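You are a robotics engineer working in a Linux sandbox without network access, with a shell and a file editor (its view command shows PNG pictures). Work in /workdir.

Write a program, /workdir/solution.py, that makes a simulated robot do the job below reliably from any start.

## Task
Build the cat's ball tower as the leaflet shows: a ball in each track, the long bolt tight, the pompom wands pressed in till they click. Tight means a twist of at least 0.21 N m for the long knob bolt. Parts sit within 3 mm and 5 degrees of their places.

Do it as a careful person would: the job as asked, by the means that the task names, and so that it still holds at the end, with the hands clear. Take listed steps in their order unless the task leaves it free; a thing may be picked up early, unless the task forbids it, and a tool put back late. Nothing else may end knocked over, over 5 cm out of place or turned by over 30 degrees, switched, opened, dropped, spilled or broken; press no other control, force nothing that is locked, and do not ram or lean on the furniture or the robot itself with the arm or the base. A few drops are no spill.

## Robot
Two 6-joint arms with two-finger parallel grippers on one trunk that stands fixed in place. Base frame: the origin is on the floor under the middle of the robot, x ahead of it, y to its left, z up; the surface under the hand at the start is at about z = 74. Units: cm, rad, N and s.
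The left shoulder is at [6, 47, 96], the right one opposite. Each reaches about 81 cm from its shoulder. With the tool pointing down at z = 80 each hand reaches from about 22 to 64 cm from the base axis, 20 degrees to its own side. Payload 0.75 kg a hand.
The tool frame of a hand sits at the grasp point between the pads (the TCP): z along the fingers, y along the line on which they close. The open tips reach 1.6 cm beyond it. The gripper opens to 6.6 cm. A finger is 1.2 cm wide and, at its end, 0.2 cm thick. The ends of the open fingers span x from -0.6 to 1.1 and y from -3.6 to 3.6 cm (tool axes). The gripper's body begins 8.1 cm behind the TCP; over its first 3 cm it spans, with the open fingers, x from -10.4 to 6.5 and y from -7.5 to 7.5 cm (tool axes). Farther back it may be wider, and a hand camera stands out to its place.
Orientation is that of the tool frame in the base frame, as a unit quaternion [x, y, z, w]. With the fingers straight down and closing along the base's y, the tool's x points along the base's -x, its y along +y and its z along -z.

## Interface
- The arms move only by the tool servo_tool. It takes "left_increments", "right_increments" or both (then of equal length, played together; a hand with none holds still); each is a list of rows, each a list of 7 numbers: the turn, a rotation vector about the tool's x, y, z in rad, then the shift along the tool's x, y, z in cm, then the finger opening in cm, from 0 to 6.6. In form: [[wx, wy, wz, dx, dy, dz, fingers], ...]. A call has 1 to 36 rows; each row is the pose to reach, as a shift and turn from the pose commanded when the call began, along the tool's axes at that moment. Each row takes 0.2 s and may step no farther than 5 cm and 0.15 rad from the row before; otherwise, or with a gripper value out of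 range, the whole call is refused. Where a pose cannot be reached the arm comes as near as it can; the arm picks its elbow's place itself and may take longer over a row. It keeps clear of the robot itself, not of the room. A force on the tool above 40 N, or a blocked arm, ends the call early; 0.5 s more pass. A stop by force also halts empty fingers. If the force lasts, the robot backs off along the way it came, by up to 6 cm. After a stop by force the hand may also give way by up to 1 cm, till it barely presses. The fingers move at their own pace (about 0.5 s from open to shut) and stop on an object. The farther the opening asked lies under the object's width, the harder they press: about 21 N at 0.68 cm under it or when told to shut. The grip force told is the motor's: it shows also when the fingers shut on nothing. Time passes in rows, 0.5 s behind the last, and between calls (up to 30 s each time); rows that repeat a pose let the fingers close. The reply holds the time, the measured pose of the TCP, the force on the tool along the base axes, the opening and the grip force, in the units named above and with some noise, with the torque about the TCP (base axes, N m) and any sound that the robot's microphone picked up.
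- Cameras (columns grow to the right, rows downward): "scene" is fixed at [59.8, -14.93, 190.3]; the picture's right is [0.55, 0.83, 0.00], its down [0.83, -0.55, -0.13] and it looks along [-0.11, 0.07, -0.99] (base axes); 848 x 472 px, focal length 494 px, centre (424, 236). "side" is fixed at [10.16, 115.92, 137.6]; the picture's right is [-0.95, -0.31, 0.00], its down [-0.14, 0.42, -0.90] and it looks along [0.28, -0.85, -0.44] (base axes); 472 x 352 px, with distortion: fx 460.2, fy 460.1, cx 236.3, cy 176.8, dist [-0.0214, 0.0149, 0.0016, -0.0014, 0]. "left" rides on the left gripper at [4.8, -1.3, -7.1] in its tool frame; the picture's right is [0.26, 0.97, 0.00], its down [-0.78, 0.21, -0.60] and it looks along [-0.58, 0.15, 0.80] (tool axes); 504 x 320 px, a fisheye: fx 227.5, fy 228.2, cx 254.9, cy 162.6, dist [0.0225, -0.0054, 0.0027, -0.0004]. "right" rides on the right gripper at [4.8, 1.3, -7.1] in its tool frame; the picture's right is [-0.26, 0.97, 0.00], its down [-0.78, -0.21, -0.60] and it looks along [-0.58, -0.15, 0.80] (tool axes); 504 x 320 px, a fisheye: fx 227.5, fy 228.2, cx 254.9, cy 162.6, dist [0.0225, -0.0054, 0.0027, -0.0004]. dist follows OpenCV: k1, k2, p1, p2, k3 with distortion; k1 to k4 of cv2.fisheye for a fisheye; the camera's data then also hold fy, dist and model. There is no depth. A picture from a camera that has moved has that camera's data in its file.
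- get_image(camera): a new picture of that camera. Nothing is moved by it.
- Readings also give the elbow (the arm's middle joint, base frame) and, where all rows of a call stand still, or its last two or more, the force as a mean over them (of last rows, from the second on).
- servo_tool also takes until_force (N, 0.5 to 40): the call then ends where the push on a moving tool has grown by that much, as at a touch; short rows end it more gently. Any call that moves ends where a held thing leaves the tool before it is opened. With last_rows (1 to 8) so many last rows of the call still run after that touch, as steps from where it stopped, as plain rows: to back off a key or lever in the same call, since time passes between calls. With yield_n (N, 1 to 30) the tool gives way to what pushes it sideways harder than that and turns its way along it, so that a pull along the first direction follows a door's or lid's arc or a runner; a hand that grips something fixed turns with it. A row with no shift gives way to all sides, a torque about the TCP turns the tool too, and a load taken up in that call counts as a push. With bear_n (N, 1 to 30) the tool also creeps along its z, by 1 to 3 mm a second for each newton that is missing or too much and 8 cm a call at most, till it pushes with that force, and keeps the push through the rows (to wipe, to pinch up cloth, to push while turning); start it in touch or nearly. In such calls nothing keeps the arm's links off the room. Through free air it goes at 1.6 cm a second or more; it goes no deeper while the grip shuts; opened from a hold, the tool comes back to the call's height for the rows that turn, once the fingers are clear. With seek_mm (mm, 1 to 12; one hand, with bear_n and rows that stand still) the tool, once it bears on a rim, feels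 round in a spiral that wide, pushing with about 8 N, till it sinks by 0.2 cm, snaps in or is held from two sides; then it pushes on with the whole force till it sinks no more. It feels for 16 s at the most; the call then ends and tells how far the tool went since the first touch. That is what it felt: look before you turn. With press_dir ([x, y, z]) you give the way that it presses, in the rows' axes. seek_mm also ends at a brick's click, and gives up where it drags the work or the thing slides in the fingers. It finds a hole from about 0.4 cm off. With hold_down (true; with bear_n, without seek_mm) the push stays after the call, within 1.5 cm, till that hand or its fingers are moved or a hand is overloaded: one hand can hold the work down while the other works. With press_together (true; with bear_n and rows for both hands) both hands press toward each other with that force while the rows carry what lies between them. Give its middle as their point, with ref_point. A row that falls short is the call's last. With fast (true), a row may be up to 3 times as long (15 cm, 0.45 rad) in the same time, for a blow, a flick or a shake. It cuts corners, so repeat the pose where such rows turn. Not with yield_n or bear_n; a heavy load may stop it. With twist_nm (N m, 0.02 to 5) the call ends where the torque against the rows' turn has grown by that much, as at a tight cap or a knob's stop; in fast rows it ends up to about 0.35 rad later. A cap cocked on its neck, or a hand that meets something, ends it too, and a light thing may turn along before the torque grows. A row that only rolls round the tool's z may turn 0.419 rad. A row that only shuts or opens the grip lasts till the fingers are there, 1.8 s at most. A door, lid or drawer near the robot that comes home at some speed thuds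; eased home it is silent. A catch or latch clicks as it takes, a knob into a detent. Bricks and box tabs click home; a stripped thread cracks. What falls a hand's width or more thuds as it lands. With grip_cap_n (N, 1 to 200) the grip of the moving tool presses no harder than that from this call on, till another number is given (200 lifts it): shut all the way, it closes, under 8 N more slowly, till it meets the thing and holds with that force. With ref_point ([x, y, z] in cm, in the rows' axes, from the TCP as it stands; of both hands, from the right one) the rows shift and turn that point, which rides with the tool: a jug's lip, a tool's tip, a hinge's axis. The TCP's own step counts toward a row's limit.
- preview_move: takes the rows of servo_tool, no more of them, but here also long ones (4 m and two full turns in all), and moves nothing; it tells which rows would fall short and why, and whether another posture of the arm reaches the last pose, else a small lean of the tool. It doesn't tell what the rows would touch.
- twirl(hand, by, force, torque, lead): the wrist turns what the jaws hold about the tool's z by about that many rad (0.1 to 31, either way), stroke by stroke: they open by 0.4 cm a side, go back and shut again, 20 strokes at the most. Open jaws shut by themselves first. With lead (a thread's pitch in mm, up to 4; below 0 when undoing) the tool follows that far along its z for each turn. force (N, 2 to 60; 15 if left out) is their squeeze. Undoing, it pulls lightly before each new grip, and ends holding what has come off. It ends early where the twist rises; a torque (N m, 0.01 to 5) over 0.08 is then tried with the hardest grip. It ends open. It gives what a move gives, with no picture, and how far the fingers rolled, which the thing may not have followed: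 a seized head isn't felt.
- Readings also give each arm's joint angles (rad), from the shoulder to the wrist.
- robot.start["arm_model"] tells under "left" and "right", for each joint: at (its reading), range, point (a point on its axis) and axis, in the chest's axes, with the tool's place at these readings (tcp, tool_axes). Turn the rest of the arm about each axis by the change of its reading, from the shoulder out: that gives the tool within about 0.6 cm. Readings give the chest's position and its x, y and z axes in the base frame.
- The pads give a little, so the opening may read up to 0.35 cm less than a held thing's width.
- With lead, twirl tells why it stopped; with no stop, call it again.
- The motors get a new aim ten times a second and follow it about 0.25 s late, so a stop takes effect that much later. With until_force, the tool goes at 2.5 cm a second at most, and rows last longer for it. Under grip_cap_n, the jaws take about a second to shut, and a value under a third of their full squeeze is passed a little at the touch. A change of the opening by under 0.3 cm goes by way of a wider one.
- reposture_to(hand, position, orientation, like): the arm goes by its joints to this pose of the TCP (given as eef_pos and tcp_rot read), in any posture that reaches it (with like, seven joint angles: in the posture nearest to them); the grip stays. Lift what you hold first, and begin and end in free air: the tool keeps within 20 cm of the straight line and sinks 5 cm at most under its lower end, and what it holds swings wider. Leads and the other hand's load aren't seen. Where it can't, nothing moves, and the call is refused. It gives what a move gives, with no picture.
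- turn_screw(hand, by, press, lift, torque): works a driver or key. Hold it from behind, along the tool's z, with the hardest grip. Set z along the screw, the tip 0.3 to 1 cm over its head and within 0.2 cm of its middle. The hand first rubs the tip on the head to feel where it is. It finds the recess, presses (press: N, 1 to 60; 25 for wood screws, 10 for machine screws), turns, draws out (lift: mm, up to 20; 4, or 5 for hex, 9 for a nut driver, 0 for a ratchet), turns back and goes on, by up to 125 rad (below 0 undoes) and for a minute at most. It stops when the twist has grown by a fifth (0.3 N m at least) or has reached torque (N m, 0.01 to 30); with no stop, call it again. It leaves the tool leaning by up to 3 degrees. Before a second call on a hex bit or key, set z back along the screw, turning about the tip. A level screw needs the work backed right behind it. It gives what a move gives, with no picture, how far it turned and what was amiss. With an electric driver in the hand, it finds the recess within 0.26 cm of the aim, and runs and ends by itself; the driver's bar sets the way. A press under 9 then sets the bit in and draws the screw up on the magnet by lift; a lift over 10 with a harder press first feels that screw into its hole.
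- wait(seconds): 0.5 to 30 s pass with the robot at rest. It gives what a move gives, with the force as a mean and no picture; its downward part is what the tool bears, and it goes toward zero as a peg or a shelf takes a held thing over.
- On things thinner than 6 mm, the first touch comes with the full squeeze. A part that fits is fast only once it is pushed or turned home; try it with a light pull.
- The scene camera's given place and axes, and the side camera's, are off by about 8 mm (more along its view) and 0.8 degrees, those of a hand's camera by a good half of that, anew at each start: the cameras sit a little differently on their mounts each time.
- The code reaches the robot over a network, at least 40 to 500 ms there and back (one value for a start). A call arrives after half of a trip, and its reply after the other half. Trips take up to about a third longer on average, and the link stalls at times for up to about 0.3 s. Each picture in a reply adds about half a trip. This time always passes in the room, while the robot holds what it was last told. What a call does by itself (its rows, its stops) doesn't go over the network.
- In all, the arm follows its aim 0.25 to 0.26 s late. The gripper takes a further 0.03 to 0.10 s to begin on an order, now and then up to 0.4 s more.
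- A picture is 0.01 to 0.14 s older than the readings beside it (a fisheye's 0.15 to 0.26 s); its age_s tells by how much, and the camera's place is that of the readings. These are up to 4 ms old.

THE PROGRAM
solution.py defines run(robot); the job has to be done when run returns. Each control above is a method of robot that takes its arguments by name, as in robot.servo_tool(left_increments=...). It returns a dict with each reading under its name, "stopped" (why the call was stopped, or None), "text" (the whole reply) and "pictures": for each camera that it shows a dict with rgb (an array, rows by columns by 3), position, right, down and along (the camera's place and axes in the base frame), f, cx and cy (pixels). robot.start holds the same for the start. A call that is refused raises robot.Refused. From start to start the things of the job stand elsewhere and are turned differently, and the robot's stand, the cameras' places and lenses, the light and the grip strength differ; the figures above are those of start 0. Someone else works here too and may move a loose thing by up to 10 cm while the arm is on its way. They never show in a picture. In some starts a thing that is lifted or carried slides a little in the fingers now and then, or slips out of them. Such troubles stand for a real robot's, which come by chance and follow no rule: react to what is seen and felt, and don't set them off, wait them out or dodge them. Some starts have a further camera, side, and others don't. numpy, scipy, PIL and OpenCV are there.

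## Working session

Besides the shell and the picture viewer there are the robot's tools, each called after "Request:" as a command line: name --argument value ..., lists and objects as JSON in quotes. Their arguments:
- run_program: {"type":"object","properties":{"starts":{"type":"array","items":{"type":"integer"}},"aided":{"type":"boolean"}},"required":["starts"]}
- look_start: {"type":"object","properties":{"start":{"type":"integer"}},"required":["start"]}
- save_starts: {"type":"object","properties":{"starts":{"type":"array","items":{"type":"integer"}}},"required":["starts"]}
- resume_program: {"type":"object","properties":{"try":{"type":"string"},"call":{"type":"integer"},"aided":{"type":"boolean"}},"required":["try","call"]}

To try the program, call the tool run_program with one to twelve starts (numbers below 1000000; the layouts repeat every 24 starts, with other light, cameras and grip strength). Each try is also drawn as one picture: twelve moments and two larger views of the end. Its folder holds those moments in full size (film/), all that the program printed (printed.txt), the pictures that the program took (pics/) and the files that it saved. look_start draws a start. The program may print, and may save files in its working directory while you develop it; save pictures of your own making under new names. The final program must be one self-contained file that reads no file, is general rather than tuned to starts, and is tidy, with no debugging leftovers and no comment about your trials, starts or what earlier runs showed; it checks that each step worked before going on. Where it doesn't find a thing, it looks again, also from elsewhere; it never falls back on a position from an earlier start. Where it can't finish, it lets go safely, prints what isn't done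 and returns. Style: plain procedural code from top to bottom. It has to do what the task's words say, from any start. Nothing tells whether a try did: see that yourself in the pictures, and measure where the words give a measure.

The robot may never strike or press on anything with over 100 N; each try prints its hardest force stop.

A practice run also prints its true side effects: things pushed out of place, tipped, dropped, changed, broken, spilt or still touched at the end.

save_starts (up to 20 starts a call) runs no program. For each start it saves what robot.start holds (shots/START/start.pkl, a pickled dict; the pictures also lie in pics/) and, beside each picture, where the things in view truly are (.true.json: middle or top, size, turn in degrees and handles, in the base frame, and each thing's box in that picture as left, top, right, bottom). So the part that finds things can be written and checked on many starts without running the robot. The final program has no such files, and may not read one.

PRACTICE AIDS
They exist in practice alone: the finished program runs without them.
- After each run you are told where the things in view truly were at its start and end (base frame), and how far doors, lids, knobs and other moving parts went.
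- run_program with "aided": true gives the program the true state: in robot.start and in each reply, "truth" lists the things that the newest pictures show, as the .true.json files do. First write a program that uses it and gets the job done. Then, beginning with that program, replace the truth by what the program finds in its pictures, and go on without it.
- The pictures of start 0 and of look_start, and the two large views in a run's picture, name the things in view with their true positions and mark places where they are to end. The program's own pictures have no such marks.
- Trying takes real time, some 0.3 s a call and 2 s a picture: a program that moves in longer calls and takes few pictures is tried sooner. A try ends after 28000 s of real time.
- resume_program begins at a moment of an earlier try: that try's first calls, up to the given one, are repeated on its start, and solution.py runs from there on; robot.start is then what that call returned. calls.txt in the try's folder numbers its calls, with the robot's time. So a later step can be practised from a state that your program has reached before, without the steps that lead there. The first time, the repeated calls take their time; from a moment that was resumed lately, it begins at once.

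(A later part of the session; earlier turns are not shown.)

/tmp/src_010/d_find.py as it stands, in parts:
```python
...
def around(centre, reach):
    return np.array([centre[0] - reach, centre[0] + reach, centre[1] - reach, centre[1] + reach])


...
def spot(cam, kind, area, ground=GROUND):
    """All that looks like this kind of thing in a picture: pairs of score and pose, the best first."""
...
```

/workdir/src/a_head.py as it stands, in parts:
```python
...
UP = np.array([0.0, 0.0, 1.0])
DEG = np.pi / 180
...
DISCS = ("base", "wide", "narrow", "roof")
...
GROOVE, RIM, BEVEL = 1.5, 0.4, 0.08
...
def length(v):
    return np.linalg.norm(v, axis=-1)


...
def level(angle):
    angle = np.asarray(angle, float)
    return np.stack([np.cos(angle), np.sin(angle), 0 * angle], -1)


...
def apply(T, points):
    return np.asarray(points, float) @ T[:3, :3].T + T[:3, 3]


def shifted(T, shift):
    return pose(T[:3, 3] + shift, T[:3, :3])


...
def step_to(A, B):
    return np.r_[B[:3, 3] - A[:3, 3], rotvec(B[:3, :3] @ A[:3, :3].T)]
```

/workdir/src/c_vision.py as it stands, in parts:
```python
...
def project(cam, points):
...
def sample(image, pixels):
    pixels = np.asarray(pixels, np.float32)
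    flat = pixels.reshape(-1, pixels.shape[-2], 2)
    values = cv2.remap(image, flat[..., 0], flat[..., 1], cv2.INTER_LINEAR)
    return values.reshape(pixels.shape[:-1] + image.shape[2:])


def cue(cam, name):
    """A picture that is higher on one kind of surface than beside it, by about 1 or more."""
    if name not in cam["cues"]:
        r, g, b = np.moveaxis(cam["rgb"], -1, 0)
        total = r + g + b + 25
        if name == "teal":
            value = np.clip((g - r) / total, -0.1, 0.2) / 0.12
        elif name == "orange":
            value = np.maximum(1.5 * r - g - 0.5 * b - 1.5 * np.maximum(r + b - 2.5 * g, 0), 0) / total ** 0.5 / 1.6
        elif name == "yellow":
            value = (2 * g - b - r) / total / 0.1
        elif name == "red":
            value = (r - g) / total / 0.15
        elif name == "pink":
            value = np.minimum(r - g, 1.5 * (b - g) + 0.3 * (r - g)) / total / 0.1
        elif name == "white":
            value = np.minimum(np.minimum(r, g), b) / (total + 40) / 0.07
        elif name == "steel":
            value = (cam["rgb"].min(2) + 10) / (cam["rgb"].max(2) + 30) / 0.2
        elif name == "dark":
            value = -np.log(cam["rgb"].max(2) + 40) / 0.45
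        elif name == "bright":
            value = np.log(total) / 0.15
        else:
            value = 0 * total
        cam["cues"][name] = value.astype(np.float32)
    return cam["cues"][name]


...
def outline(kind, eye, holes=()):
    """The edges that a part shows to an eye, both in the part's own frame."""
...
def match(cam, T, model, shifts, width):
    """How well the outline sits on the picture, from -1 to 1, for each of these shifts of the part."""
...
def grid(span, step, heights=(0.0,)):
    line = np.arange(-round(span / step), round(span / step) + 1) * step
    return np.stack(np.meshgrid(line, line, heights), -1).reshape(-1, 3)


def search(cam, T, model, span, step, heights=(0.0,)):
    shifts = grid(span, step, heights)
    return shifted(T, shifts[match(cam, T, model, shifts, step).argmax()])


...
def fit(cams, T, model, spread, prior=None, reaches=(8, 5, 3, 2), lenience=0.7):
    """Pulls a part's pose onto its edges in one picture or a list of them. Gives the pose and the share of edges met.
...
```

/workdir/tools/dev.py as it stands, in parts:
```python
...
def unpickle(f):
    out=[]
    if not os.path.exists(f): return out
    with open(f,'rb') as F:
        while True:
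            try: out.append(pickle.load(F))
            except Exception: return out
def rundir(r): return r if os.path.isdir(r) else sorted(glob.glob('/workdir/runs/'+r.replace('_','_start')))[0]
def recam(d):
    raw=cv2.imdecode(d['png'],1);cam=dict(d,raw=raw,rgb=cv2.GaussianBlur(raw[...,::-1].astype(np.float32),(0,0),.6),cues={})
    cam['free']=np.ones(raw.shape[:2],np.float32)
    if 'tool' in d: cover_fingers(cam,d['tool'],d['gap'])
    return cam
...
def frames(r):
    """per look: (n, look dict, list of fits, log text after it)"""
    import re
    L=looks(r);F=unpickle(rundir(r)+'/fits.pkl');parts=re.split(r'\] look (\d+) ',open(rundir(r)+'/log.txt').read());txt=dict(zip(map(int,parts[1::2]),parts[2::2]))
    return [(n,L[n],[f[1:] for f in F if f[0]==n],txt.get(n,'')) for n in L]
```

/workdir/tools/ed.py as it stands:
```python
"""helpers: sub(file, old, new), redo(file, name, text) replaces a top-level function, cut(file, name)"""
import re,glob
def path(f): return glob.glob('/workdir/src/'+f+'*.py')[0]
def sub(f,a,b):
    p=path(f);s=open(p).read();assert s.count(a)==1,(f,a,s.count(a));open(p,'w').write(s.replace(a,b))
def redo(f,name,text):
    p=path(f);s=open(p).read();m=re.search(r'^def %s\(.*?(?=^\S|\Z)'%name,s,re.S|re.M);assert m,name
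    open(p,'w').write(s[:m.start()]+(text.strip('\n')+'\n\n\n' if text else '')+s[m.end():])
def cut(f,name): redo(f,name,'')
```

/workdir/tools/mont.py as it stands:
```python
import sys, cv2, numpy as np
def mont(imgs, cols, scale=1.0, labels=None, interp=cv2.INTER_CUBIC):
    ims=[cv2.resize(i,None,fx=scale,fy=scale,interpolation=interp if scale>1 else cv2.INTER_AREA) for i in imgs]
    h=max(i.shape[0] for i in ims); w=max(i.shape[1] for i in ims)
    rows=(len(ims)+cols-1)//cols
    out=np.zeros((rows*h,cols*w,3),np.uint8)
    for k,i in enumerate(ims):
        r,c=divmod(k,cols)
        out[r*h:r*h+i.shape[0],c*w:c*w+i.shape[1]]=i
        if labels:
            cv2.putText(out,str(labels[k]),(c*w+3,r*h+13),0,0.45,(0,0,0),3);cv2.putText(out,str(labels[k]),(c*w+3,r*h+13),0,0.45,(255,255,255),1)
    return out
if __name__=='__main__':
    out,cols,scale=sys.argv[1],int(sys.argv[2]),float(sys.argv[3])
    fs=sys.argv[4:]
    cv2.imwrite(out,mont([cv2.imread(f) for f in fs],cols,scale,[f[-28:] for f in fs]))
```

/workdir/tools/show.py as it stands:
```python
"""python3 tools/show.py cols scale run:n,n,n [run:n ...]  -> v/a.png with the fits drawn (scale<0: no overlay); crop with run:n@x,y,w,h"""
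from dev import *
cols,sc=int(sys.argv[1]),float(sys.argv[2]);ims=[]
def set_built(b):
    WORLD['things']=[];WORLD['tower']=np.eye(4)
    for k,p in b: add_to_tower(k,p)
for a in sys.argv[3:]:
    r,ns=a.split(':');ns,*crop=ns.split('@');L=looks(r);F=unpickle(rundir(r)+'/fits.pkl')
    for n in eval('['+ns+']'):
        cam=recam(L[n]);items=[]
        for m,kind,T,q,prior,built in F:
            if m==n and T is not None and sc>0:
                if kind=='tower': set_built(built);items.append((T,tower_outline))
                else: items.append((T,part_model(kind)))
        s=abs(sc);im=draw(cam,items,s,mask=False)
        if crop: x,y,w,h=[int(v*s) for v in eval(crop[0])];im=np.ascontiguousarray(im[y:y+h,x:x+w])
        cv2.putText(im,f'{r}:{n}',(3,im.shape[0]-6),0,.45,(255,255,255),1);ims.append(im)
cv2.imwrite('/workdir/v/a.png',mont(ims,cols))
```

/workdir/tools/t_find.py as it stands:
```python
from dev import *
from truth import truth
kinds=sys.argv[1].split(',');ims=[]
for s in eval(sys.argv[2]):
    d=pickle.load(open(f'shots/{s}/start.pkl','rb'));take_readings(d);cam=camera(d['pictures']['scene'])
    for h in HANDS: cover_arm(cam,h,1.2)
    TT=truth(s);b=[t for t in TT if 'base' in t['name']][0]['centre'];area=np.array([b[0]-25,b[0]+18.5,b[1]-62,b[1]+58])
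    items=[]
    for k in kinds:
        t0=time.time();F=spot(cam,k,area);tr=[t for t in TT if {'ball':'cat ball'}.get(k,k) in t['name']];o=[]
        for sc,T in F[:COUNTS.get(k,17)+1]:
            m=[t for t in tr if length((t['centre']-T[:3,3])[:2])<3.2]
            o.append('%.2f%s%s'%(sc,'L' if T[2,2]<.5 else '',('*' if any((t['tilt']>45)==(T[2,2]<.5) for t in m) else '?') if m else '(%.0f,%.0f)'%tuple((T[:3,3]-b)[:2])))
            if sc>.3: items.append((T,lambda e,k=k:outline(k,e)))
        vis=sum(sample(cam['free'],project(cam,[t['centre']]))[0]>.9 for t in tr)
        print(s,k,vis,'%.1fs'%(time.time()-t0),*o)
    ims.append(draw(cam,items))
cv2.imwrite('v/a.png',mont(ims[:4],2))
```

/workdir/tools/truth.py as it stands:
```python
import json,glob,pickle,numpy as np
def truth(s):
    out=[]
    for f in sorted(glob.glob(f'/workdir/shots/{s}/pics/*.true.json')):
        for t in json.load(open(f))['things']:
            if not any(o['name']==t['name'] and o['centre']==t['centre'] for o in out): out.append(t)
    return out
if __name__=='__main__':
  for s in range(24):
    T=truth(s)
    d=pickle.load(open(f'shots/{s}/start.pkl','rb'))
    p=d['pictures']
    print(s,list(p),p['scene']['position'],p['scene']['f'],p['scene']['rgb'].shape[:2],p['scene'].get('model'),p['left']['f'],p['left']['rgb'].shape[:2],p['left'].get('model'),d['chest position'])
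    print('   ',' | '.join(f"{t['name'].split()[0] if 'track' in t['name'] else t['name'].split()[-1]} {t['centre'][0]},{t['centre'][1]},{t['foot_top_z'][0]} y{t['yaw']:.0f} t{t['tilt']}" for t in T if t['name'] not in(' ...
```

View /workdir/v/a.png

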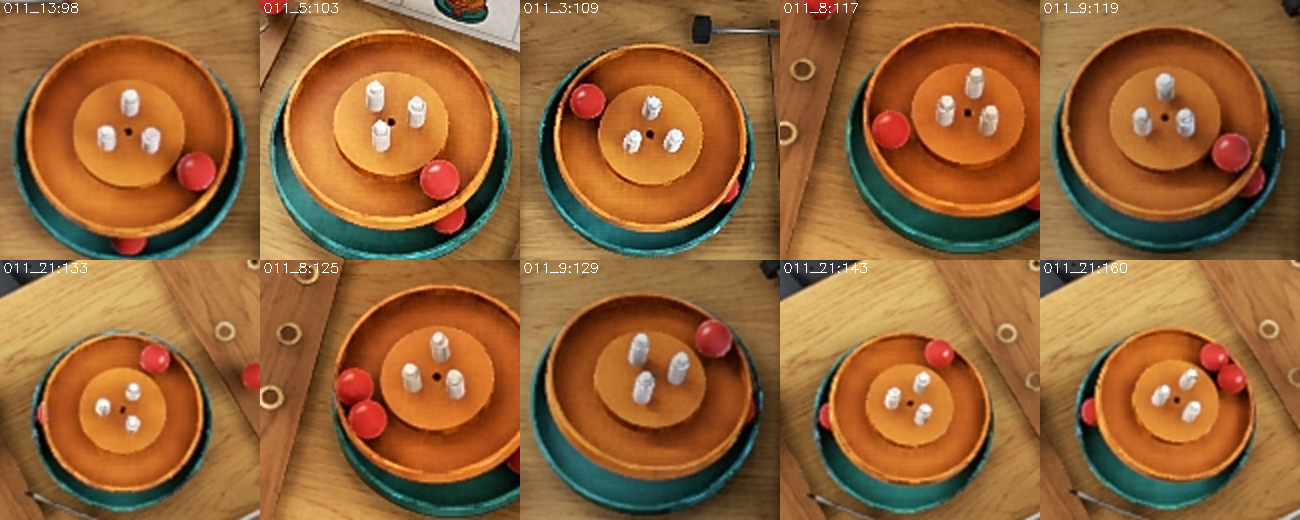

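```bash
cd /workdir && python3 - <<'E'
import sys; sys.path.insert(0,'tools')
from ed import *
sub('c','value = (r - g) / total / 0.15','value = np.maximum(r - g - 1.5 * np.maximum(g - b, 0), 0) / total / 0.15')
E
cat > tools/t_ball.py <<'E'
from dev import *
import re
for r in ('011_13','011_5','011_3','011_8','011_9','011_21'):
    S=unpickle(rundir(r)+'/states.pkl')[-1];c=S[4]['tower'][:3,3];k=0
    for n,L,F,txt in frames(r):
        if 'balls' in txt:
            cam=recam(L);cc=c+5*UP*(k>0);k+=1
            if k<4: print(r,n,[(round(float(s),2),round(float(length((T[:3,3]-cc)[:2])),1)) for s,T in spot(cam,'ball',around(cc,11),cc[2]-GROOVE)[:4]])
E
python3 tools/t_ball.py; python3 tools/t_find.py ball "range(24)"
```

```text
011_13 45 [(0.91, 9.5)]
011_13 98 [(0.69, 7.4)]
011_13 100 [(0.71, 7.4)]
011_5 46 [(0.91, 8.6)]
011_5 103 [(0.7, 6.7), (0.41, 9.8), (0.21, 8.5)]
011_5 105 [(0.7, 6.7), (0.44, 9.8), (0.22, 8.5)]
011_3 46 [(0.91, 9.4)]
011_3 109 [(0.52, 7.4), (0.21, 9.1)]
011_3 111 [(0.5, 7.4), (0.23, 9.1)]
011_8 45 []
011_8 117 [(0.8, 2.0), (0.21, 7.5), (0.18, 12.8)]
011_8 119 [(0.8, 2.0), (0.24, 8.3), (0.21, 10.0), (0.19, 13.0)]
011_9 59 [(0.9, 8.4)]
011_9 119 [(0.56, 6.3), (0.42, 8.8), (0.21, 9.1)]
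011_9 121 [(0.56, 6.3), (0.4, 8.8), (0.22, 9.1)]
011_21 54 [(0.91, 10.2)]
011_21 133 [(0.74, 5.3)]
011_21 135 [(0.75, 5.3)]
0 ball 3 0.1s 0.91* 0.91* 0.91* 0.59(-3,49)
1 ball 3 0.1s 0.91* 0.91* 0.91* 0.57(-3,50)
2 ball 3 0.0s 0.91* 0.91* 0.88* 0.40(2,-23)
3 ball 3 0.0s 0.91* 0.91* 0.91* 0.45(4,53)
4 ball 0 0.0s 0.77(12,-55) 0.64(6,56) 0.61? 0.52(-1,51)
5 ball 1 0.0s 0.91* 0.78* 0.42(7,-22) 0.34(-14,-53)
6 ball 3 0.0s 0.91* 0.91* 0.91* 0.57(-2,49)
7 ball 3 0.0s 0.91* 0.91* 0.91* 0.57(-2,50)
8 ball 2 0.0s 0.91* 0.90* 0.76* 0.58(5,-19)
9 ball 3 0.0s 0.91* 0.91* 0.91* 0.42(-18,-58)
10 ball 3 0.0s 0.91* 0.91* 0.91* 0.39(10,-53)
11 ball 3 0.0s 0.91* 0.91* 0.91* 0.72(-4,49)
12 ball 2 0.0s 0.91* 0.87* 0.46(18,25) 0.44(-15,-53)
13 ball 3 0.0s 0.91* 0.91* 0.91* 0.43(-7,-51)
14 ball 3 0.0s 0.91* 0.91* 0.91* 0.44(-7,-45)
15 ball 3 0.0s 0.91* 0.91* 0.87* 0.45(2,-24)
16 ball 3 0.0s 0.91? 0.91* 0.91* 0.66(-3,50)
17 ball 2 0.0s 0.91* 0.91* 0.75* 0.55(18,27)
18 ball 3 0.0s 0.91* 0.91* 0.90* 0.62(4,53)
19 ball 3 0.0s 0.91* 0.91* 0.89* 0.68(-2,50)
20 ball 2 0.0s 0.91* 0.91* 0.45(-19,-38) 0.40(-5,-56)
21 ball 3 0.0s 0.91* 0.91* 0.91* 0.56(-5,50)
22 ball 2 0.0s 0.91* 0.87* 0.55(3,53) 0.52(-4,56)
23 ball 2 0.0s 0.88* 0.88* 0.60? 0.43(16,27)
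```

```bash
cd /workdir && cat > tools/t_ball.py <<'E'
from dev import *
import re
def ring_score(cam,centre,radius):
    patch=np.vstack([0*UP,level(np.arange(8)*np.pi/4)])
    places=centre+np.linspace(radius-.5,radius+.5,3)[:,None,None]*level(np.arange(120)*3*DEG)
    red=np.percentile(sample(cue(cam,'red'),project(cam,places.reshape(-1,1,3)+patch)),30,axis=1)
    return red.max(),np.percentile(red,85),np.median(red)
for r in ('011_13','011_5','011_3','011_8','011_9','011_21'):
    k=0;fr=frames(r)
    for i,(n,L,F,txt) in enumerate(fr):
        if L['hand']=='scene' and F and F[0][0]=='tower':
            built=F[0][4];T=F[0][1];top=[p for k,p in built if k in DISCS][-1];np_=sum(k=='post' for k,p in built)
            if np_ in(3,6) and ('balls' in fr[i-1][3] or np_==6):
                cam=recam(L);c=apply(T,top[:3,3]+.3*UP);print(r,n,top[2,3],'balls' in fr[i-1][3],np.array(ring_score(cam,c,9.3 if top[2,3]==0 else 7.5)))
E
python3 tools/t_ball.py | awk '{c[$1]++; if(c[$1]<5) print}'
```

```text
011_13 46 0.0 True [2.76 0.   0.  ]
011_13 92 5.0 False [0.58 0.39 0.06]
011_13 99 5.0 True [2.69 0.5  0.07]
011_13 107 5.0 True [2.91 1.05 0.09]
011_5 47 0.0 True [2.49 0.   0.  ]
011_5 97 5.0 False [0.64 0.21 0.  ]
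011_5 104 5.0 True [2.42 0.39 0.  ]
011_5 112 5.0 True [2.51 0.6  0.14]
011_3 47 0.0 True [2.66 0.   0.  ]
011_3 103 5.0 False [0.43 0.25 0.  ]
011_3 110 5.0 True [2.81 0.3  0.  ]
011_3 112 5.0 True [2.85 0.3  0.  ]
011_8 46 0.0 True [2.89 0.   0.  ]
011_8 111 5.0 False [0.73 0.53 0.41]
011_8 118 5.0 True [2.92 0.63 0.44]
011_8 126 5.0 True [2.96 0.83 0.4 ]
011_9 60 0.0 True [2.73 0.   0.  ]
011_9 113 5.0 False [0.52 0.3  0.08]
011_9 120 5.0 True [2.48 0.41 0.11]
011_9 127 5.0 False [2.57 0.51 0.27]
011_21 55 0.0 True [2.5 0.  0. ]
011_21 127 5.0 False [0.4  0.29 0.01]
011_21 134 5.0 True [2.4  0.36 0.17]
011_21 141 5.0 False [2.41 0.32 0.06]
```

```bash
cd /workdir && head -14 runs/011_start11/log.txt | cut -c1-170; grep -h "fit base\|fit tube" runs/011_start{0,1,2,4,16,3,5,8,9,13,21}/log.txt | cut -c1-150;  python3 tools/show.py 2 1.3 011_11:3,6
```

```text
[0 0s] key 3477 True 200 7
[0 0s] route left 0 -13.25
[1 4s] route right 0 -13.8
[3 7s] look 1 scene
[4 7s] look 2 scene
[4 7s]   fit tower q 0.86 [ 51.61 -26.47  77.21] axis [-0.  0.  1.] 
[4 7s] survey {'base': [], 'wide': [66], 'narrow': [81], 'roof': [85], 'ball': [86, 85, 81], 'wand': [92, 90, 86], 'bolt': [75], 'post': [93, 93, 93, 93, 93, 91, 89, 89, 
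[4 7s] route left 0 -5.07
[6 15s] look 3 left
[6 15s]   fit base q 0.39 [ 49.38 -23.11  75.96] axis [-0.03 -0.07  1.  ] [-2.23  3.36 -0.84  2.77 -3.43 52.76]
[6 15s] TROUBLE the base's holes are not to be seen
[6 15s] route left 0 -5.16
[8 19s] look 4 scene
[8 19s]   fit tower q 0.86 [ 51.62 -26.47  77.19] axis [-0.  0.  1.] 
[6 14s]   fit base q 0.87 [52.87 -7.03 77.38] axis [-0.05  0.01  1.  ] [ 0.71 -1.33  0.58 -0.57 -2.76 -2.33]
[9 21s]   fit base q 0.87 [52.85 -5.78 76.91] axis [-0.02  0.01  1.  ] [ 0.69 -0.08  0.11 -0.3  -0.98 -0.71]
[13 32s]   fit tube q 0.3 [ 46.17 -47.07  82.94] axis [-0.01 -0.    1.  ] [-0.16 -2.13  0.04  0.22 -0.43 -0.  ]
[15 35s]   fit tube q 0.67 [ 63.93 -23.97  83.43] axis [ 0.   -0.01  1.  ] [-0.41 -0.02  0.53  0.41  0.06 -0.  ]
[6 15s]   fit base q 0.91 [52.43 -2.55 76.42] axis [0.04 0.03 1.  ] [ 0.17 -2.87 -0.38 -1.87  2.45 -2.82]
[9 23s]   fit base q 0.93 [52.01 -1.26 76.85] axis [-0. -0.  1.] [-0.25 -1.58  0.05  0.02 -0.11 -0.87]
[13 34s]   fit tube q 0.42 [ 34.77 -37.04  82.71] axis [ 0. -0.  1.] [-2.07  1.45 -0.19  0.28  0.17  0.  ]
[6 15s]   fit base q 0.87 [ 48.16 -15.82  76.73] axis [-0.04 -0.02  1.  ] [-0.31  0.51 -0.07  1.46 -2.43 -4.48]
[9 23s]   fit base q 0.87 [ 47.99 -15.96  76.28] axis [-0.01  0.05  1.  ] [-0.47  0.36 -0.52 -2.7  -0.7   3.56]
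[13 34s]   fit tube q 0.3 [ 29.56 -47.71  82.95] axis [-0.   -0.01  1.  ] [-1.21 -0.05  0.05  0.51 -0.23  0.  ]
[15 36s]   fit tube q 0.26 [ 35.14 -53.6   82.57] axis [0.   0.01 1.  ] [-1.78  0.52 -0.33 -0.8   0.24  0.02]
[17 40s]   fit tube q 0.8 [ 57.66 -33.88  83.36] axis [0.01 0.   1.  ] [-0.27  0.29  0.46 -0.06  0.29 -0.  ]
[6 15s]   fit base q 0.88 [ 46.32 -25.95  76.01] axis [ 0.03 -0.01  1.  ] [-1.82  0.43 -0.79  0.63  1.96 -1.12]
[9 22s]   fit base q 0.86 [ 46.93 -27.92  76.31] axis [-0.05  0.1   0.99] [-1.2  -1.54 -0.49 -6.07 -2.37  6.76]
[13 33s]   fit tube q 0.32 [ 30.52 -59.82  83.08] axis [-0.  0.  1.] [-2.14  2.51  0.18 -0.08 -0.04 -0.  ]
[15 36s]   fit tube q 0.23 [ 36.77 -63.27  82.88] axis [0. 0. 1.] [-2.49 -1.39 -0.02 -0.21  0.06 -0.  ]
[17 38s]   fit tube q 0.36 [ 30.41 -53.82  82.91] axis [-0.01 -0.01  1.  ] [-2.25  1.91  0.01  0.6  -0.51 -0.  ]
[19 40s]   fit tube q 0.71 [ 58.01 -43.76  83.63] axis [0.01 0.02 1.  ] [-1.65 -0.33  0.73 -1.03  0.46  0.02]
[6 15s]   fit base q 0.87 [ 57.16 -17.28  77.52] axis [-0.05  0.01  1.  ] [-0.6  -1.86  0.72 -0.39 -3.08 -2.15]
[9 23s]   fit base q 0.87 [ 57.76 -16.05  76.75] axis [-0.03  0.03  1.  ] [-0.   -0.64 -0.05 -1.58 -1.56  4.68]
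[13 34s]   fit tube q 0.43 [ 46.66 -50.21  82.64] axis [0.   0.01 1.  ] [ 3.07 -1.69 -0.26 -0.34  0.04  0.  ]
[6 15s]   fit base q 0.9 [ 52.47 -20.74  76.82] axis [0.03 0.01 1.  ] [-1.16  1.3   0.02 -0.48  1.51  0.15]
[9 23s]   fit base q 0.87 [ 52.91 -20.88  76.75] axis [-0.04  0.01  1.  ] [-0.72  1.17 -0.05 -0.67 -2.25  3.18]
[13 34s]   fit tube q 0.32 [ 42.14 -59.68  83.01] axis [0.01 0.01 1.  ] [-1.75 -1.18  0.11 -0.65  0.43  0.01]
[15 37s]   fit tube q 0.3 [ 35.22 -53.62  82.9 ] axis [0. 0. 1.] [-2.07 -1.26 -0.   -0.15  0.17  0.  ]
[17 40s]   fit tube q 0.82 [ 63.21 -39.2   83.53] axis [0.   0.02 1.  ] [-0.78 -0.04  0.63 -0.87  0.03 -0.01]
[6 15s]   fit base q 0.88 [ 49.84 -11.19  76.39] axis [-0.04 -0.03  1.  ] [-1.18  1.07 -0.41  2.03 -2.36 -4.32]
[9 23s]   fit base q 0.89 [ 49.98 -11.36  76.72] axis [ 0.02 -0.01  1.  ] [-1.04  0.9  -0.08  0.6   1.31  0.32]
[13 34s]   fit tube q 0.27 [ 36.8  -50.46  82.9 ] axis [ 0. -0.  1.] [-1.23  1.34 -0.    0.12  0.16  0.  ]
[15 36s]   fit tube q 0.27 [ 30.8  -51.27  82.95] axis [-0. -0.  1.] [-0.49  0.97  0.05  0.07 -0.03  0.  ]
[17 39s]   fit tube q 0.4 [ 29.98 -46.4   83.19] axis [0. 0. 1.] [-1.31 -0.91  0.29 -0.03  0.06  0.01]
[19 42s]   fit tube q 0.68 [ 58.22 -29.84  83.36] axis [ 0.01 -0.    1.  ] [-1.27  0.51  0.46  0.23  0.77 -0.  ]
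[6 15s]   fit base q 0.91 [ 52.68 -10.72  75.95] axis [-0.04 -0.06  1.  ] [ 1.15  0.1  -0.85  3.57 -2.29 -3.02]
[9 23s]   fit base q 0.87 [ 52.03 -11.34  76.05] axis [0.01 0.05 1.  ] [ 0.5  -0.52 -0.75 -2.99  0.5   2.  ]
[13 34s]   fit tube q 0.29 [ 33.55 -51.93  82.85] axis [ 0.01 -0.01  1.  ] [-1.25 -2.5  -0.05  0.64  0.62 -0.02]
[15 38s]   fit tube q 0.29 [ 40.64 -50.61  82.95] axis [0.   0.01 1.  ] [-0.61 -1.64  0.05 -0.55  0.27  0.  ]
[17 41s]   fit tube q 0.8 [ 63.32 -29.45  83.24] axis [0.   0.01 1.  ] [ 0.92 -0.72  0.34 -0.35  0.13 -0.01]
[6 16s]   fit base q 0.9 [ 52.89 -20.    76.12] axis [0.07 0.01 1.  ] [-0.33  3.04 -0.68 -0.36  3.88  4.14]
[9 25s]   fit base q 0.88 [ 52.7  -21.58  76.44] axis [-0.02  0.06  1.  ] [-0.52  1.46 -0.36 -3.3  -0.99  2.51]
[13 37s]   fit tube q 0.21 [ 41.16 -59.87  82.9 ] axis [ 0. -0.  1.] [-1.86  0.73  0.    0.11  0.03 -0.  ]
[15 41s]   fit tube q 0.82 [ 63.1  -39.08  83.36] axis [ 0. -0.  1.] [-0.92  1.12  0.46  0.16  0.25 -0.  ]
[6 15s]   fit base q 0.9 [ 47.05 -25.1   75.25] axis [ 0.02 -0.05  1.  ] [-2.02  2.35 -1.55  3.    0.94 -1.71]
[9 23s]   fit base q 0.87 [ 46.89 -26.8   76.6 ] axis [-0.02  0.05  1.  ] [-2.18  0.65 -0.2  -2.8  -0.93  0.76]
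[13 35s]   fit tube q 0.31 [ 32.43 -67.33  82.99] axis [ 0. -0.  1.] [-1.02 -1.39  0.09  0.07  0.21 -0.  ]
[15 37s]   fit tube q 0.23 [ 39.24 -66.47  83.07] axis [0. 0. 1.] [-0.82 -0.98  0.17 -0.26  0.21  0.  ]
[17 40s]   fit tube q 0.8 [ 58.12 -44.1   83.44] axis [0. 0. 1.] [-2.34  0.7   0.54 -0.2   0.18 -0.  ]
[6 14s]   fit base q 0.86 [ 52.52 -14.85  75.89] axis [0.08 0.02 1.  ] [ 1.3   0.38 -0.91 -1.31  4.44  1.76]
[9 22s]   fit base q 0.9 [ 52.78 -15.74  76.85] axis [-0.04  0.03  1.  ] [ 1.56 -0.51  0.05 -1.8  -2.15  3.61]
[13 33s]   fit tube q 0.27 [ 44.63 -56.91  83.11] axis [0.   0.01 1.  ] [-1.68 -2.51  0.21 -0.41  0.28 -0.  ]
[15 34s]   fit tube q 0.29 [ 40.05 -54.77  82.95] axis [-0. -0.  1.] [ 0.34  0.24  0.05  0.28 -0.12  0.  ]
[17 36s]   fit tube q 0.29 [ 38.73 -46.89  82.74] axis [-0.   -0.01  1.  ] [-0.98  1.52 -0.16  0.68 -0.12 -0.  ]
[19 39s]   fit tube q 0.73 [ 62.93 -34.1   83.41] axis [0.01 0.01 1.  ] [-0.78 -0.69  0.51 -0.77  0.32  0.01]
```

View /workdir/v/a.png

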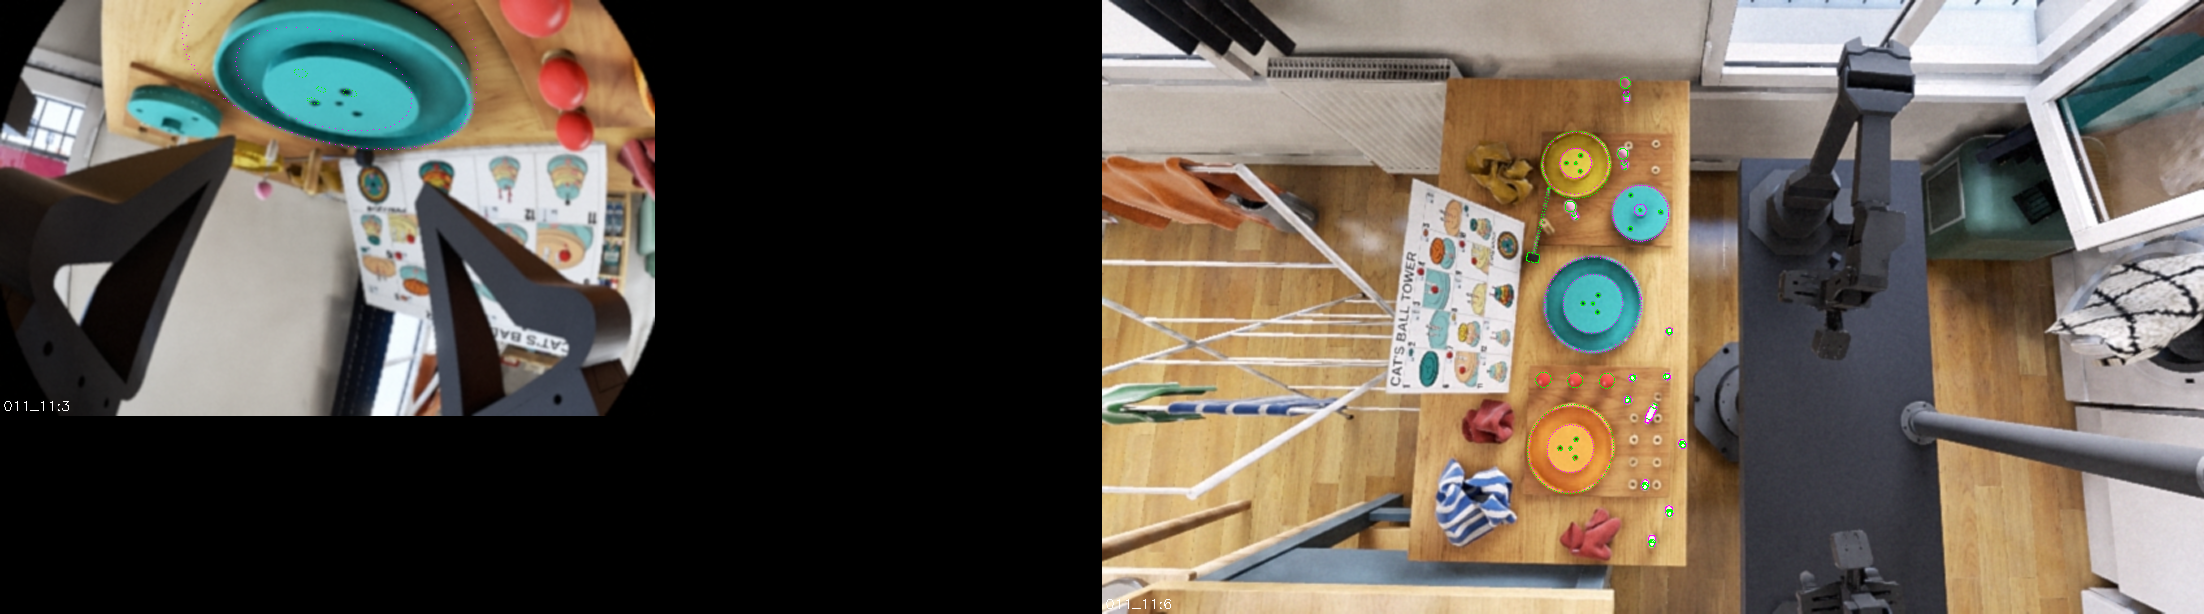

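```bash
cd /workdir && cat > /tmp/t.py <<'E'
from dev import *
n,L,F,txt=frames('011_11')[2];cam=recam(L);T=F[0][3]
rings=lambda e:outline('base',e)
sh=grid(6,.5,(-1.,0,1));
for w in(.5,1.,):
    m=match(cam,T,rings,sh,w);print(w,[(sh[i],round(m[i],2)) for i in np.argsort(-m)[:3]])
for w in(.5,1.,):
    m=match(cam,T,lambda e:rings(e)[:1],sh,w);print(w,[(sh[i],round(m[i],2)) for i in np.argsort(-m)[:3]])
spread=[3,3,1.5,5*DEG,5*DEG,1]
for R in (T,shifted(T,sh[m.argmax()])):
  for re in ((10,6,4,3),(20,14,10,6,4,3)):
    X,q=fit(cam,R,rings,spread,reaches=re);print(step_to(T,X)*[1,1,1,57,57,57],q)
print(cue(cam,'teal')[[60,60,60,60],[150,180,250,370]],cam['rgb'][60,[150,180,250,370]])
E
PYTHONPATH=tools python3 /tmp/t.py; grep -v "trim\|route" runs/011_start0/log.txt | sed -n '/STATE 0/,$p' | cut -c1-200 | head -50
```

```text
[15 35s] STATE 0
[17 39s] look 8 scene
[17 39s]   fit tower q 0.81 [52.42 -5.72 77.35] axis [ 0. -0.  1.] 
[17 39s] survey {'base': [], 'wide': [67], 'narrow': [90], 'roof': [94], 'ball': [91, 84, 81], 'wand': [90, 88, 79], 'bolt': [78], 'post': [93, 93, 93, 93, 93, 93, 93, 92, 91]} 0
[17 39s] pick wide left [56.57 28.47 76.5 ] 3.86 lean 22.0 z -0.85 
[19 46s] look 9 left
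[19 46s]   fit wide q 0.88 [55.92 27.71 76.14] axis [ 0.02 -0.04  1.  ] [-0.64 -0.76 -0.36  2.9   1.32 -2.7 ]
[21 49s] look 10 left
[21 49s]   fit wide q 0.91 [56.1  27.32 76.32] axis [ 0.02 -0.04  1.  ] [ 0.18 -0.39  0.18 -0.22 -0.13  0.37]
[23 51s] look 11 left
[23 51s]   fit wide q 0.84 [56.19 27.12 76.42] axis [ 0.02 -0.03  1.  ] [ 0.09 -0.2   0.1  -0.43 -0.16 -0.01]
[25 53s] gap wide 0.22
[27 55s] look 12 left
[27 55s]   fit wide q 0.89 [56.11 27.   80.94] axis [ 0.04 -0.04  1.  ] [ 0.02 -0.05 -0.11  0.16  0.91 -0.51]
[27 55s]   grip [-9.61  1.67 -0.75] [-0.37  0.02 -0.93]
[27 55s] placing 1.58
[29 64s] view [-12.5  -20.14  18.96]
[30 64s] look 13 right
[30 64s]   fit tower q 0.74 [52.91 -5.69 76.34] axis [-0.01 -0.02  1.  ] [ 1.14  0.78 -0.46  1.29 -0.37  0.98]
[30 64s]   tilt right [-1.    1.34 -0.01]
[32 66s] look 14 right
[32 66s]   fit tower q 0.65 [52.93 -5.97 75.89] axis [ 0. -0.  1.] [0.1  0.02 0.   0.   0.   0.  ]
[32 66s]   fit wide q 0.83 [-0.23  0.39  6.31] axis [0.01 0.03 1.  ] [-0.49  0.23  0.1  -2.35  0.92 -0.33]
[32 66s]    part wide foot [-0.24  0.33  4.31] axis [0.35 1.64] yaw -0.03 F [-2.2  3.7  2.3] TRUE [-0.11  0.7   6.4 ] yaw 1.0 tilt 1 base [52.5, -6.0, 75.4]
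[35 69s] look 15 right
[35 69s]   fit tower q 0.68 [52.9  -5.97 75.89] axis [-0. -0.  1.] [ 0.07  0.02  0.    0.   -0.    0.  ]
[35 69s]   fit wide q 0.89 [ 0.06 -0.07  3.65] axis [0. 0. 1.] [-0.02 -0.03  0.01  0.11  0.22  0.4 ]
[35 69s]    part wide foot [ 0.06 -0.07  1.65] axis [0.04 0.01] yaw 0.35 F [ 2.8 -2.2  3.3] TRUE [0.3 0.3 3.7] yaw 1.0 tilt 2 base [52.5, -6.0, 75.4]
[51 82s] lower 0.9/12.5 2.0/7.2 1.0/8.4 2.2/8.8 1.3/6.4 0.6/6.7 0.8/7.0 1.0/5.6 0.9/5.2 0.4/4.9 0.7/3.6 1.4/1.2 2.1/1.9 0.5/1.4 0.1/0.4 0.2/0.5 0.3/0.2
[52 82s] look 16 right
[52 82s]   fit tower q 0.68 [52.99 -6.   75.89] axis [0. 0. 1.] [ 0.16 -0.01  0.   -0.    0.   -0.  ]
[52 82s]   tilt right [-1.    1.34 -0.01]
[52 82s]   fit wide q 0.86 [-0.14 -0.06  2.64] axis [-0.01 -0.    1.  ] [-0.19 -0.03  0.22 -0.4  -1.16 -0.53]
[52 82s]    part wide foot [-0.12 -0.06  0.64] axis [-0.67 -0.04] yaw -0.68 F [-6.3  7.7  2.8] TRUE [0.2 0.3 2.7] yaw 0.0 tilt 3 base [52.5, -6.0, 75.4]
[52 82s] threaded wide 0
[55 85s] look 17 right
[55 85s]   fit tower q 0.72 [53.06 -6.02 75.89] axis [0. 0. 1.] [ 0.07 -0.02  0.   -0.    0.   -0.  ]
[55 85s]   fit wide q 0.88 [ 0.14 -0.15  2.55] axis [-0.01  0.03  1.  ] [ 0.01  0.03 -0.17 -1.05  1.05  0.43]
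[55 85s]    part wide foot [ 0.15 -0.21  0.55] axis [-0.46  1.49] yaw 0.01 F [-8.3 10.4 -2.4] TRUE [0.5 0.2 2.6] yaw 0.0 tilt 2 base [52.5, -6.0, 75.4]
[58 88s] look 18 right
[58 88s]   fit tower q 0.63 [53.01 -6.   75.89] axis [-0.  0.  1.] [ 0.03  0.    0.   -0.   -0.   -0.  ]
[58 88s]   fit wide q 0.83 [ 0.27 -0.1   2.22] axis [0.01 0.04 1.  ] [ 0.27 -0.1   0.22 -2.13  0.69 -1.23]
[58 88s]   fit wide q 0.85 [ 0.23 -0.16  2.3 ] axis [0.02 0.04 1.  ] [ 0.23 -0.16 -0.6  -2.19  0.84 -1.05]
[58 88s] seat wide [ 0.23 -0.16  0.3 ] 0.41 2.36 0.85
[58 88s] TROUBLE the wide does not sit in its place
[62 96s] look 19 scene
[62 96s]   fit tower q 0.46 [52.17 -6.05 77.06] axis [0. 0. 1.] 
[62 96s] survey {'base': [], 'wide': [64], 'narrow': [89], 'roof': [94], 'ball': [91, 85, 80], 'wand': [90, 88, 79], 'bolt': [], 'post': [93, 93, 93, 93, 93, 93, 93, 93, 91]} 0
[64 103s] look 20 right
[64 103s]   fit tower q 0.86 [52.56 -5.69 77.32] axis [ 0. -0.  1.] [0.79 0.78 0.52 0.02 0.19 0.  ]Traceback (most recent call last):
  File "/tmp/t.py", line 1, in <module>
    from dev import *
  File "/workdir/tools/dev.py", line 3, in <module>
    for f in sorted(glob.glob('/workdir/src/[a-w]_*.py')): exec(compile(open(f).read(),f,'exec'))
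                                                           ~~~~^^^^^^^^^^^^^^^^^^^^^^^^^^^^^^^^^^
  File "/workdir/src/a_head.py", line 5, in <module>
    import cv2
ModuleNotFoundError: No module named 'cv2'
```

```bash
cd /workdir && cp /tmp/t.py tools/t.py && python3 tools/t.py; for d in runs/011_*; do echo $d $(grep threaded $d/log.txt | awk '{printf "%s%s ",substr($4,1,4),$5}'); done; python3 - <<'E'
import re,glob,numpy as np
np.set_printoptions(precision=2,suppress=True)
for f in sorted(glob.glob('/workdir/runs/011_*/log.txt')):
    last=None
    for l in open(f):
        m=re.search(r'part (\w+) foot \[(.*?)\] axis \[(.*?)\] yaw (\S+).*TRUE \[(.*?)\] yaw (\S+) tilt (\d+)',l)
        if m:
            v=lambda s:np.array(s.split(),float)
            foot,ax,tr=v(m[2]),v(m[3]),v(m[5]);h=1.8 if m[1]=='roof' else 1
            e=foot+np.r_[ax/57.3,1]*h+[0,0,1.4]-tr
            k=(m[1]);c=c+1 if k==last else 0;last=k
            if c==1: print(f[14:26],m[1],'err',e,'tilt est %.1f true %s'%(np.hypot(*ax),m[7]),'yaw',m[4],m[6])
E
```

```text
0.5 [(array([-2. ,  3.5, -1. ]), np.float64(0.41)), (array([-1.5,  4. , -1. ]), np.float64(0.4)), (array([-1.5,  3.5, -1. ]), np.float64(0.4))]
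1.0 [(array([ 0.5,  3. , -1. ]), np.float64(0.5)), (array([ 0.5,  2.5, -1. ]), np.float64(0.49)), (array([ 0. ,  2.5, -1. ]), np.float64(0.46))]
0.5 [(array([-1. ,  3.5, -1. ]), np.float64(0.54)), (array([-1.,  4., -1.]), np.float64(0.54)), (array([-2.,  4., -1.]), np.float64(0.54))]
1.0 [(array([ 0.,  3., -1.]), np.float64(0.68)), (array([-0.5,  3. , -1. ]), np.float64(0.65)), (array([ 0.5,  2.5, -1. ]), np.float64(0.63))]
[-0.05 -0.22 -0.06 -0.71  1.59 -1.57] 0.20392678861728092
[-0.26 -0.03  0.21  0.5   2.02  2.06] 0.21746995702983288
[ 0.95  1.97 -1.66  2.47  2.35  6.01] 0.6526194641003613
[ 0.82  2.18 -1.52  2.19  2.56 -6.46] 0.6666939772760743
[-0.83  1.67  1.67 -0.8 ] [[149.56 113.34  67.28]
 [ 22.29  68.39  70.08]
 [ 77.12 196.57 202.99]
 [163.77 126.06  76.88]]
runs/011_start0 wide0
runs/011_start1 wide0 roof0 wand1 wand0
runs/011_start11
runs/011_start13 post0 post0 post0 wide0 post0 post0 post0
runs/011_start16 wide0 roof0 wand0 wand0 wand2
runs/011_start2 wide0 roof0 wand0 wand0 wand0
runs/011_start21 post0 post0 post0 wide1 post0 post2 post0
runs/011_start3 post0 post0 post0 wide0 post0 post0 post0
runs/011_start4 wide0 roof0 wand0
runs/011_start5 post0 post0 post0 wide0 post0 post1 post0
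runs/011_start8 post0 post0 post0 wide0 post1 post0 post0 narr0 post0
runs/011_start9 post0 post0 post0 wide0 post1 post0 post0
011_start0/l wide err [-0.24 -0.37  0.35] tilt est 0.0 true 2 yaw 0.35 1.0
011_start1/l wide err [-0.12 -0.09  0.02] tilt est 0.4 true 2 yaw 0.64 1.0
011_start1/l roof err [-0.21 -0.13  0.11] tilt est 0.3 true 0 yaw -0.5 0.0
011_start13/ wide err [-0.03  0.11  0.05] tilt est 0.3 true 0 yaw 0.34 1.0
011_start16/ wide err [-0.15  0.05  0.08] tilt est 0.6 true 1 yaw 0.36 0.0
011_start16/ roof err [-0.12  0.02 -0.02] tilt est 0.3 true 0 yaw 0.04 -1.0
011_start2/l wide err [-0.04  0.15 -0.05] tilt est 0.1 true 1 yaw 0.15 1.0
011_start2/l roof err [-0.16  0.14  0.07] tilt est 0.3 true 0 yaw 0.09 1.0
011_start21/ wide err [-0.09  0.    0.12] tilt est 0.3 true 1 yaw -0.51 -1.0
011_start21/ narrow err [ 0.16 -3.12 -0.18] tilt est 1.5 true 15 yaw 0.6 5.0
011_start3/l wide err [-0.13  0.03  0.07] tilt est 0.1 true 0 yaw -0.28 1.0
011_start4/l wide err [-0.06  0.15  0.11] tilt est 0.5 true 0 yaw -3.13 -1.0
011_start4/l roof err [ 0.11  0.11 -0.01] tilt est 0.4 true 0 yaw -0.02 1.0
011_start5/l wide err [-0.02  0.02 -0.03] tilt est 0.2 true 0 yaw 0.65 0.0
011_start8/l wide err [-0.14  0.07  0.06] tilt est 0.2 true 0 yaw -0.48 1.0
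011_start8/l narrow err [ 1.1  -2.28 -0.45] tilt est 0.2 true 8 yaw 0.19 1.0
011_start9/l wide err [-0.    0.01  0.1 ] tilt est 0.2 true 0 yaw 0.48 -1.0
011_start9/l narrow err [-0.93  1.47 -0.17] tilt est 0.1 true 1 yaw -1.25 -2.0
```

```bash
cd /workdir && grep -v "trim\|route\|tilt" runs/011_start2/log.txt | sed -n '/STATE 2/,/STATE 3/p' | cut -c1-150; grep -h "!!" runs/011_*/log.txt | cut -c1-200 | sed 's/^[^!]*//' | sort | uniq -c | sort -rn | head -20
```

```text
[107 184s] STATE 2
[110 192s] look 36 scene
[110 192s]   fit tower q 0.89 [ 48.48 -15.98  76.5 ] axis [ 0.01 -0.01  1.  ] 
[110 192s] survey {'base': [], 'wide': [], 'narrow': [88], 'roof': [], 'ball': [91, 91, 91], 'wand': [83, 82, 82], 'bolt': [84], 'post': [93, 93, 93, 
[110 192s] pick wand right [ 48.18 -38.    76.55] 2.31 lean 30.0 z 0.55 
[112 200s] look 37 right
[112 200s]   fit wand q 0.92 [ 47.71 -36.72  78.41] axis [-0.05  0.06  1.  ] [-1.47  1.03  1.85 -3.52 -2.6  -0.17]
[112 200s]   fit wand q 0.92 [ 47.71 -36.72  78.41] axis [-0.05  0.06  1.  ] [-0.47  1.28  1.85 -3.52 -2.6  -0.17]
[114 203s] look 38 right
[114 203s]   fit wand q 0.83 [ 48.22 -36.97  77.78] axis [-0.04  0.07  1.  ] [ 0.51 -0.24 -0.63 -0.79  0.01 -0.58]
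[116 205s] look 39 right
[116 205s]   fit wand q 0.83 [ 48.49 -37.27  77.45] axis [-0.05  0.08  1.  ] [ 0.28 -0.3  -0.33 -0.52 -0.28 -0.4 ]
[119 210s] gap wand 1.43
[121 212s] look 40 right
[121 212s]   fit wand q 0.73 [ 48.81 -37.45  82.38] axis [0.   0.04 1.  ] [ 0.12 -0.11  0.15  2.85  3.1  -0.11]
[121 212s]   grip [-0.15  0.14  0.42] [-0.56 -0.   -0.83]
[121 212s] placing 1.11
[123 219s] look 41 right
[123 219s]   fit wand q 0.69 [ 51.89 -11.4   87.86] axis [0.01 0.02 1.  ] [ 0.    0.01 -0.   -0.46  0.91 -0.02]
[123 219s]   grip [-0.16  0.14  0.42] [-0.57 -0.01 -0.82]
[123 219s]   fit tower q 0.87 [ 48.75 -15.78  76.38] axis [ 0.01 -0.    1.  ] [-0.72 -0.05 -0.42  0.27  0.54  4.66]
[123 219s]    part wand foot [3.39 4.12 9.5 ] axis [0.32 1.1 ] yaw -14.73 F [3.1 0.4 4.2]
[125 222s] look 42 right
[125 222s]   fit wand q 0.62 [ 51.   -11.38  83.23] axis [-0.    0.01  1.  ] [-0.   -0.02  0.02 -0.08  0.54 -0.01]
[125 222s]   grip [-0.15  0.13  0.4 ] [-0.57 -0.01 -0.82]
[125 222s]   fit tower q 0.84 [ 48.62 -15.79  76.46] axis [-0.02 -0.    1.  ] [-0.26  0.05  0.09  0.04 -1.08 -0.24]
[125 222s]    part wand foot [2.83 4.18 4.72] axis [0.9  0.35] yaw -9.81 F [1.1 1.1 4. ]
[133 232s] lower 3.7/9.2 1.6/7.9 1.4/6.3 0.7/6.5 0.7/5.2 1.2/5.3 0.1/3.3 0.7/1.4 0.8/0.1
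[134 232s] look 43 right
[134 232s]   fit wand q 0.51 [ 50.59 -11.3   82.31] axis [ 0.01 -0.03  1.  ] [ 0.01  0.03  0.    1.34 -0.46 -0.03]
[134 232s]   grip [-0.16  0.14  0.41] [-0.55  0.   -0.83]
[134 232s]   fit tower q 0.86 [ 48.46 -15.75  76.51] axis [-0. -0.  1.] [-0.01  0.05  0.    0.16 -0.18  0.  ]
[134 232s]    part wand foot [2.49 4.32 3.79] axis [ 0.6 -1.4] yaw -9.76 F [-3.3 -3.9  2.6]
[134 232s] threaded wand 0
[135 234s]   !! servo_tool {'heard': 'snap'}
[135 234s]    pushed wand foot [2.48 4.35 3.44] axis [ 0.37 -1.45] yaw -9.61 F [ 1.1 -1.6 10. ]
[136 236s]    pushed wand foot [2.5  4.37 3.43] axis [ 0.14 -1.56] yaw -9.5 F [ 3.8  1.3 15.3]
[137 239s]    pushed wand foot [2.49 4.38 3.43] axis [-0.02 -1.58] yaw -9.28 F [ 7.1  2.9 18.4]
[138 242s]    pushed wand foot [2.46 4.36 3.43] axis [-0.05 -1.67] yaw -9.54 F [ 8.4  3.7 22. ]
[139 245s]    pushed wand foot [2.45 4.39 3.42] axis [-0.2 -1.9] yaw -9.49 F [14.3  7.5 27.2]
[140 249s]    pushed wand foot [2.19 4.18 3.16] axis [ 0.17 -1.8 ] yaw -9.46 F [11.7  5.5 27.2]
[142 251s] look 44 right
[142 251s]   fit wand q 0.65 [ 50.27 -11.31  81.92] axis [ 0.01 -0.03  1.  ] [0.05 0.18 0.27 0.34 0.25 0.  ]
[142 251s]   grip [-0.31  0.27  0.14] [-0.55 -0.01 -0.84]
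[142 251s]   fit tower q 0.91 [ 48.11 -15.83  76.55] axis [0. 0. 1.] [-0.32 -0.06  0.02 -0.14  0.14  0.65]
[142 251s]    part wand foot [2.55 4.35 3.39] axis [ 0.38 -1.98] yaw -9.82 F [-6.8 -3.1 -1.9]
[145 255s] look 45 right
[145 255s]   fit tower q 0.85 [ 47.99 -15.83  76.51] axis [0. 0. 1.] [-0.14 -0.01 -0.03 -0.14  0.04  0.99]
[145 255s]   fit wand q 0.63 [2.57 4.08 5.53] axis [ 0.   -0.05  1.  ] [ 0.07 -0.25  0.13  2.59  0.24  0.26]
[145 255s]   fit wand q 0.64 [2.43 3.79 5.8 ] axis [-0.04 -0.08  1.  ] [-0.07 -0.54 -0.5   4.35 -2.21 -0.17]
[145 255s] seat wand [-0.07 -0.54  0.4 ] 0.16 1.96 0.64
[145 255s] STATE 3
     10 !! servo_tool {'heard': 'snap'}
      3 !! servo_tool {'heard': 'pop'}
      1 !! servo_tool {'the right forearm leant on something, up to 17 N': ''}
      1 !! servo_tool {'the right forearm leant on something, up to 16 N': ''}
      1 !! servo_tool {'stopped': 'stopped in row 8 (left hand): the force on the tool passed its limit at 40 N (the readings are from after the stop); the commanded pose is now the measured one'
      1 !! servo_tool {'stopped': 'stopped in row 7 (right hand): the held thing left the tool; the commanded pose is now the measured one'}
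      1 !! servo_tool {'stopped': 'stopped in row 17 (right hand): the arm was blocked (forearm on something outside); the commanded pose is now the measured one', 'the right forearm leant on some
      1 !! servo_tool {'stopped': 'stopped in row 1 (right hand): the force on the tool passed its limit at 41 N (the readings are from after the stop); the commanded pose is now the measured one
      1 !! servo_tool {'stopped': 'stopped in row 1 (left hand): the force on the tool passed its limit at 41 N (the readings are from after the stop); the commanded pose is now the measured one'
      1 !! servo_tool {'stopped': 'stopped in row 1 (left hand): the force on the tool passed its limit at 40 N (the readings are from after the stop); the commanded pose is now the measured one'
      1 !! servo_tool {'left hand out of reach, approached as far as the arm can': 'row 3 (row 3: joint 2 at its end (1 is at the shoulder); short by 4.1 cm and 0.157 rad)'}
      1 !! servo_tool {'left hand out of reach, approached as far as the arm can': 'row 2 (row 2: the arm would meet the other arm; short by 1.2 cm and 0.017 rad)'}
      1 !! servo_tool {'left hand out of reach, approached as far as the arm can': 'row 1 (row 1: joint 2 at its end (1 is at the shoulder); short by 4.2 cm and 0.14 rad)'}
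      1 !! servo_tool {'left hand out of reach, approached as far as the arm can': 'row 1 (row 1: joint 2 at its end (1 is at the shoulder); short by 4.1 cm and 0.14 rad)'}
      1 !! servo_tool {'left hand out of reach, approached as far as the arm can': 'row 1 (row 1: joint 2 at its end (1 is at the shoulder); short by 4.0 cm and 0.14 rad)'}
      1 !! servo_tool {'left hand out of reach, approached as far as the arm can': 'row 1 (row 1: joint 2 at its end (1 is at the shoulder); short by 3.9 cm and 0.14 rad)'}
      1 !! servo_tool {'left hand out of reach, approached as far as the arm can': 'row 1 (row 1: joint 2 at its end (1 is at the shoulder); short by 3.2 cm and 0.035 rad)'}
      1 !! servo_tool {'left hand out of reach, approached as far as the arm can': 'row 1 (row 1: joint 2 at its end (1 is at the shoulder); short by 2.4 cm and 0.035 rad)'}
      1 !! servo_tool {'left hand out of reach, approached as far as the arm can': 'row 1 (row 1: joint 2 at its end (1 is at the shoulder); short by 1.3 cm and 0.017 rad)'}
      1 !! servo_tool {'left hand out of reach, approached as far as the arm can': "row 3 (row 3: the arm would meet the robot's body; short by 0.5 cm and 0.035 rad)"}
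```

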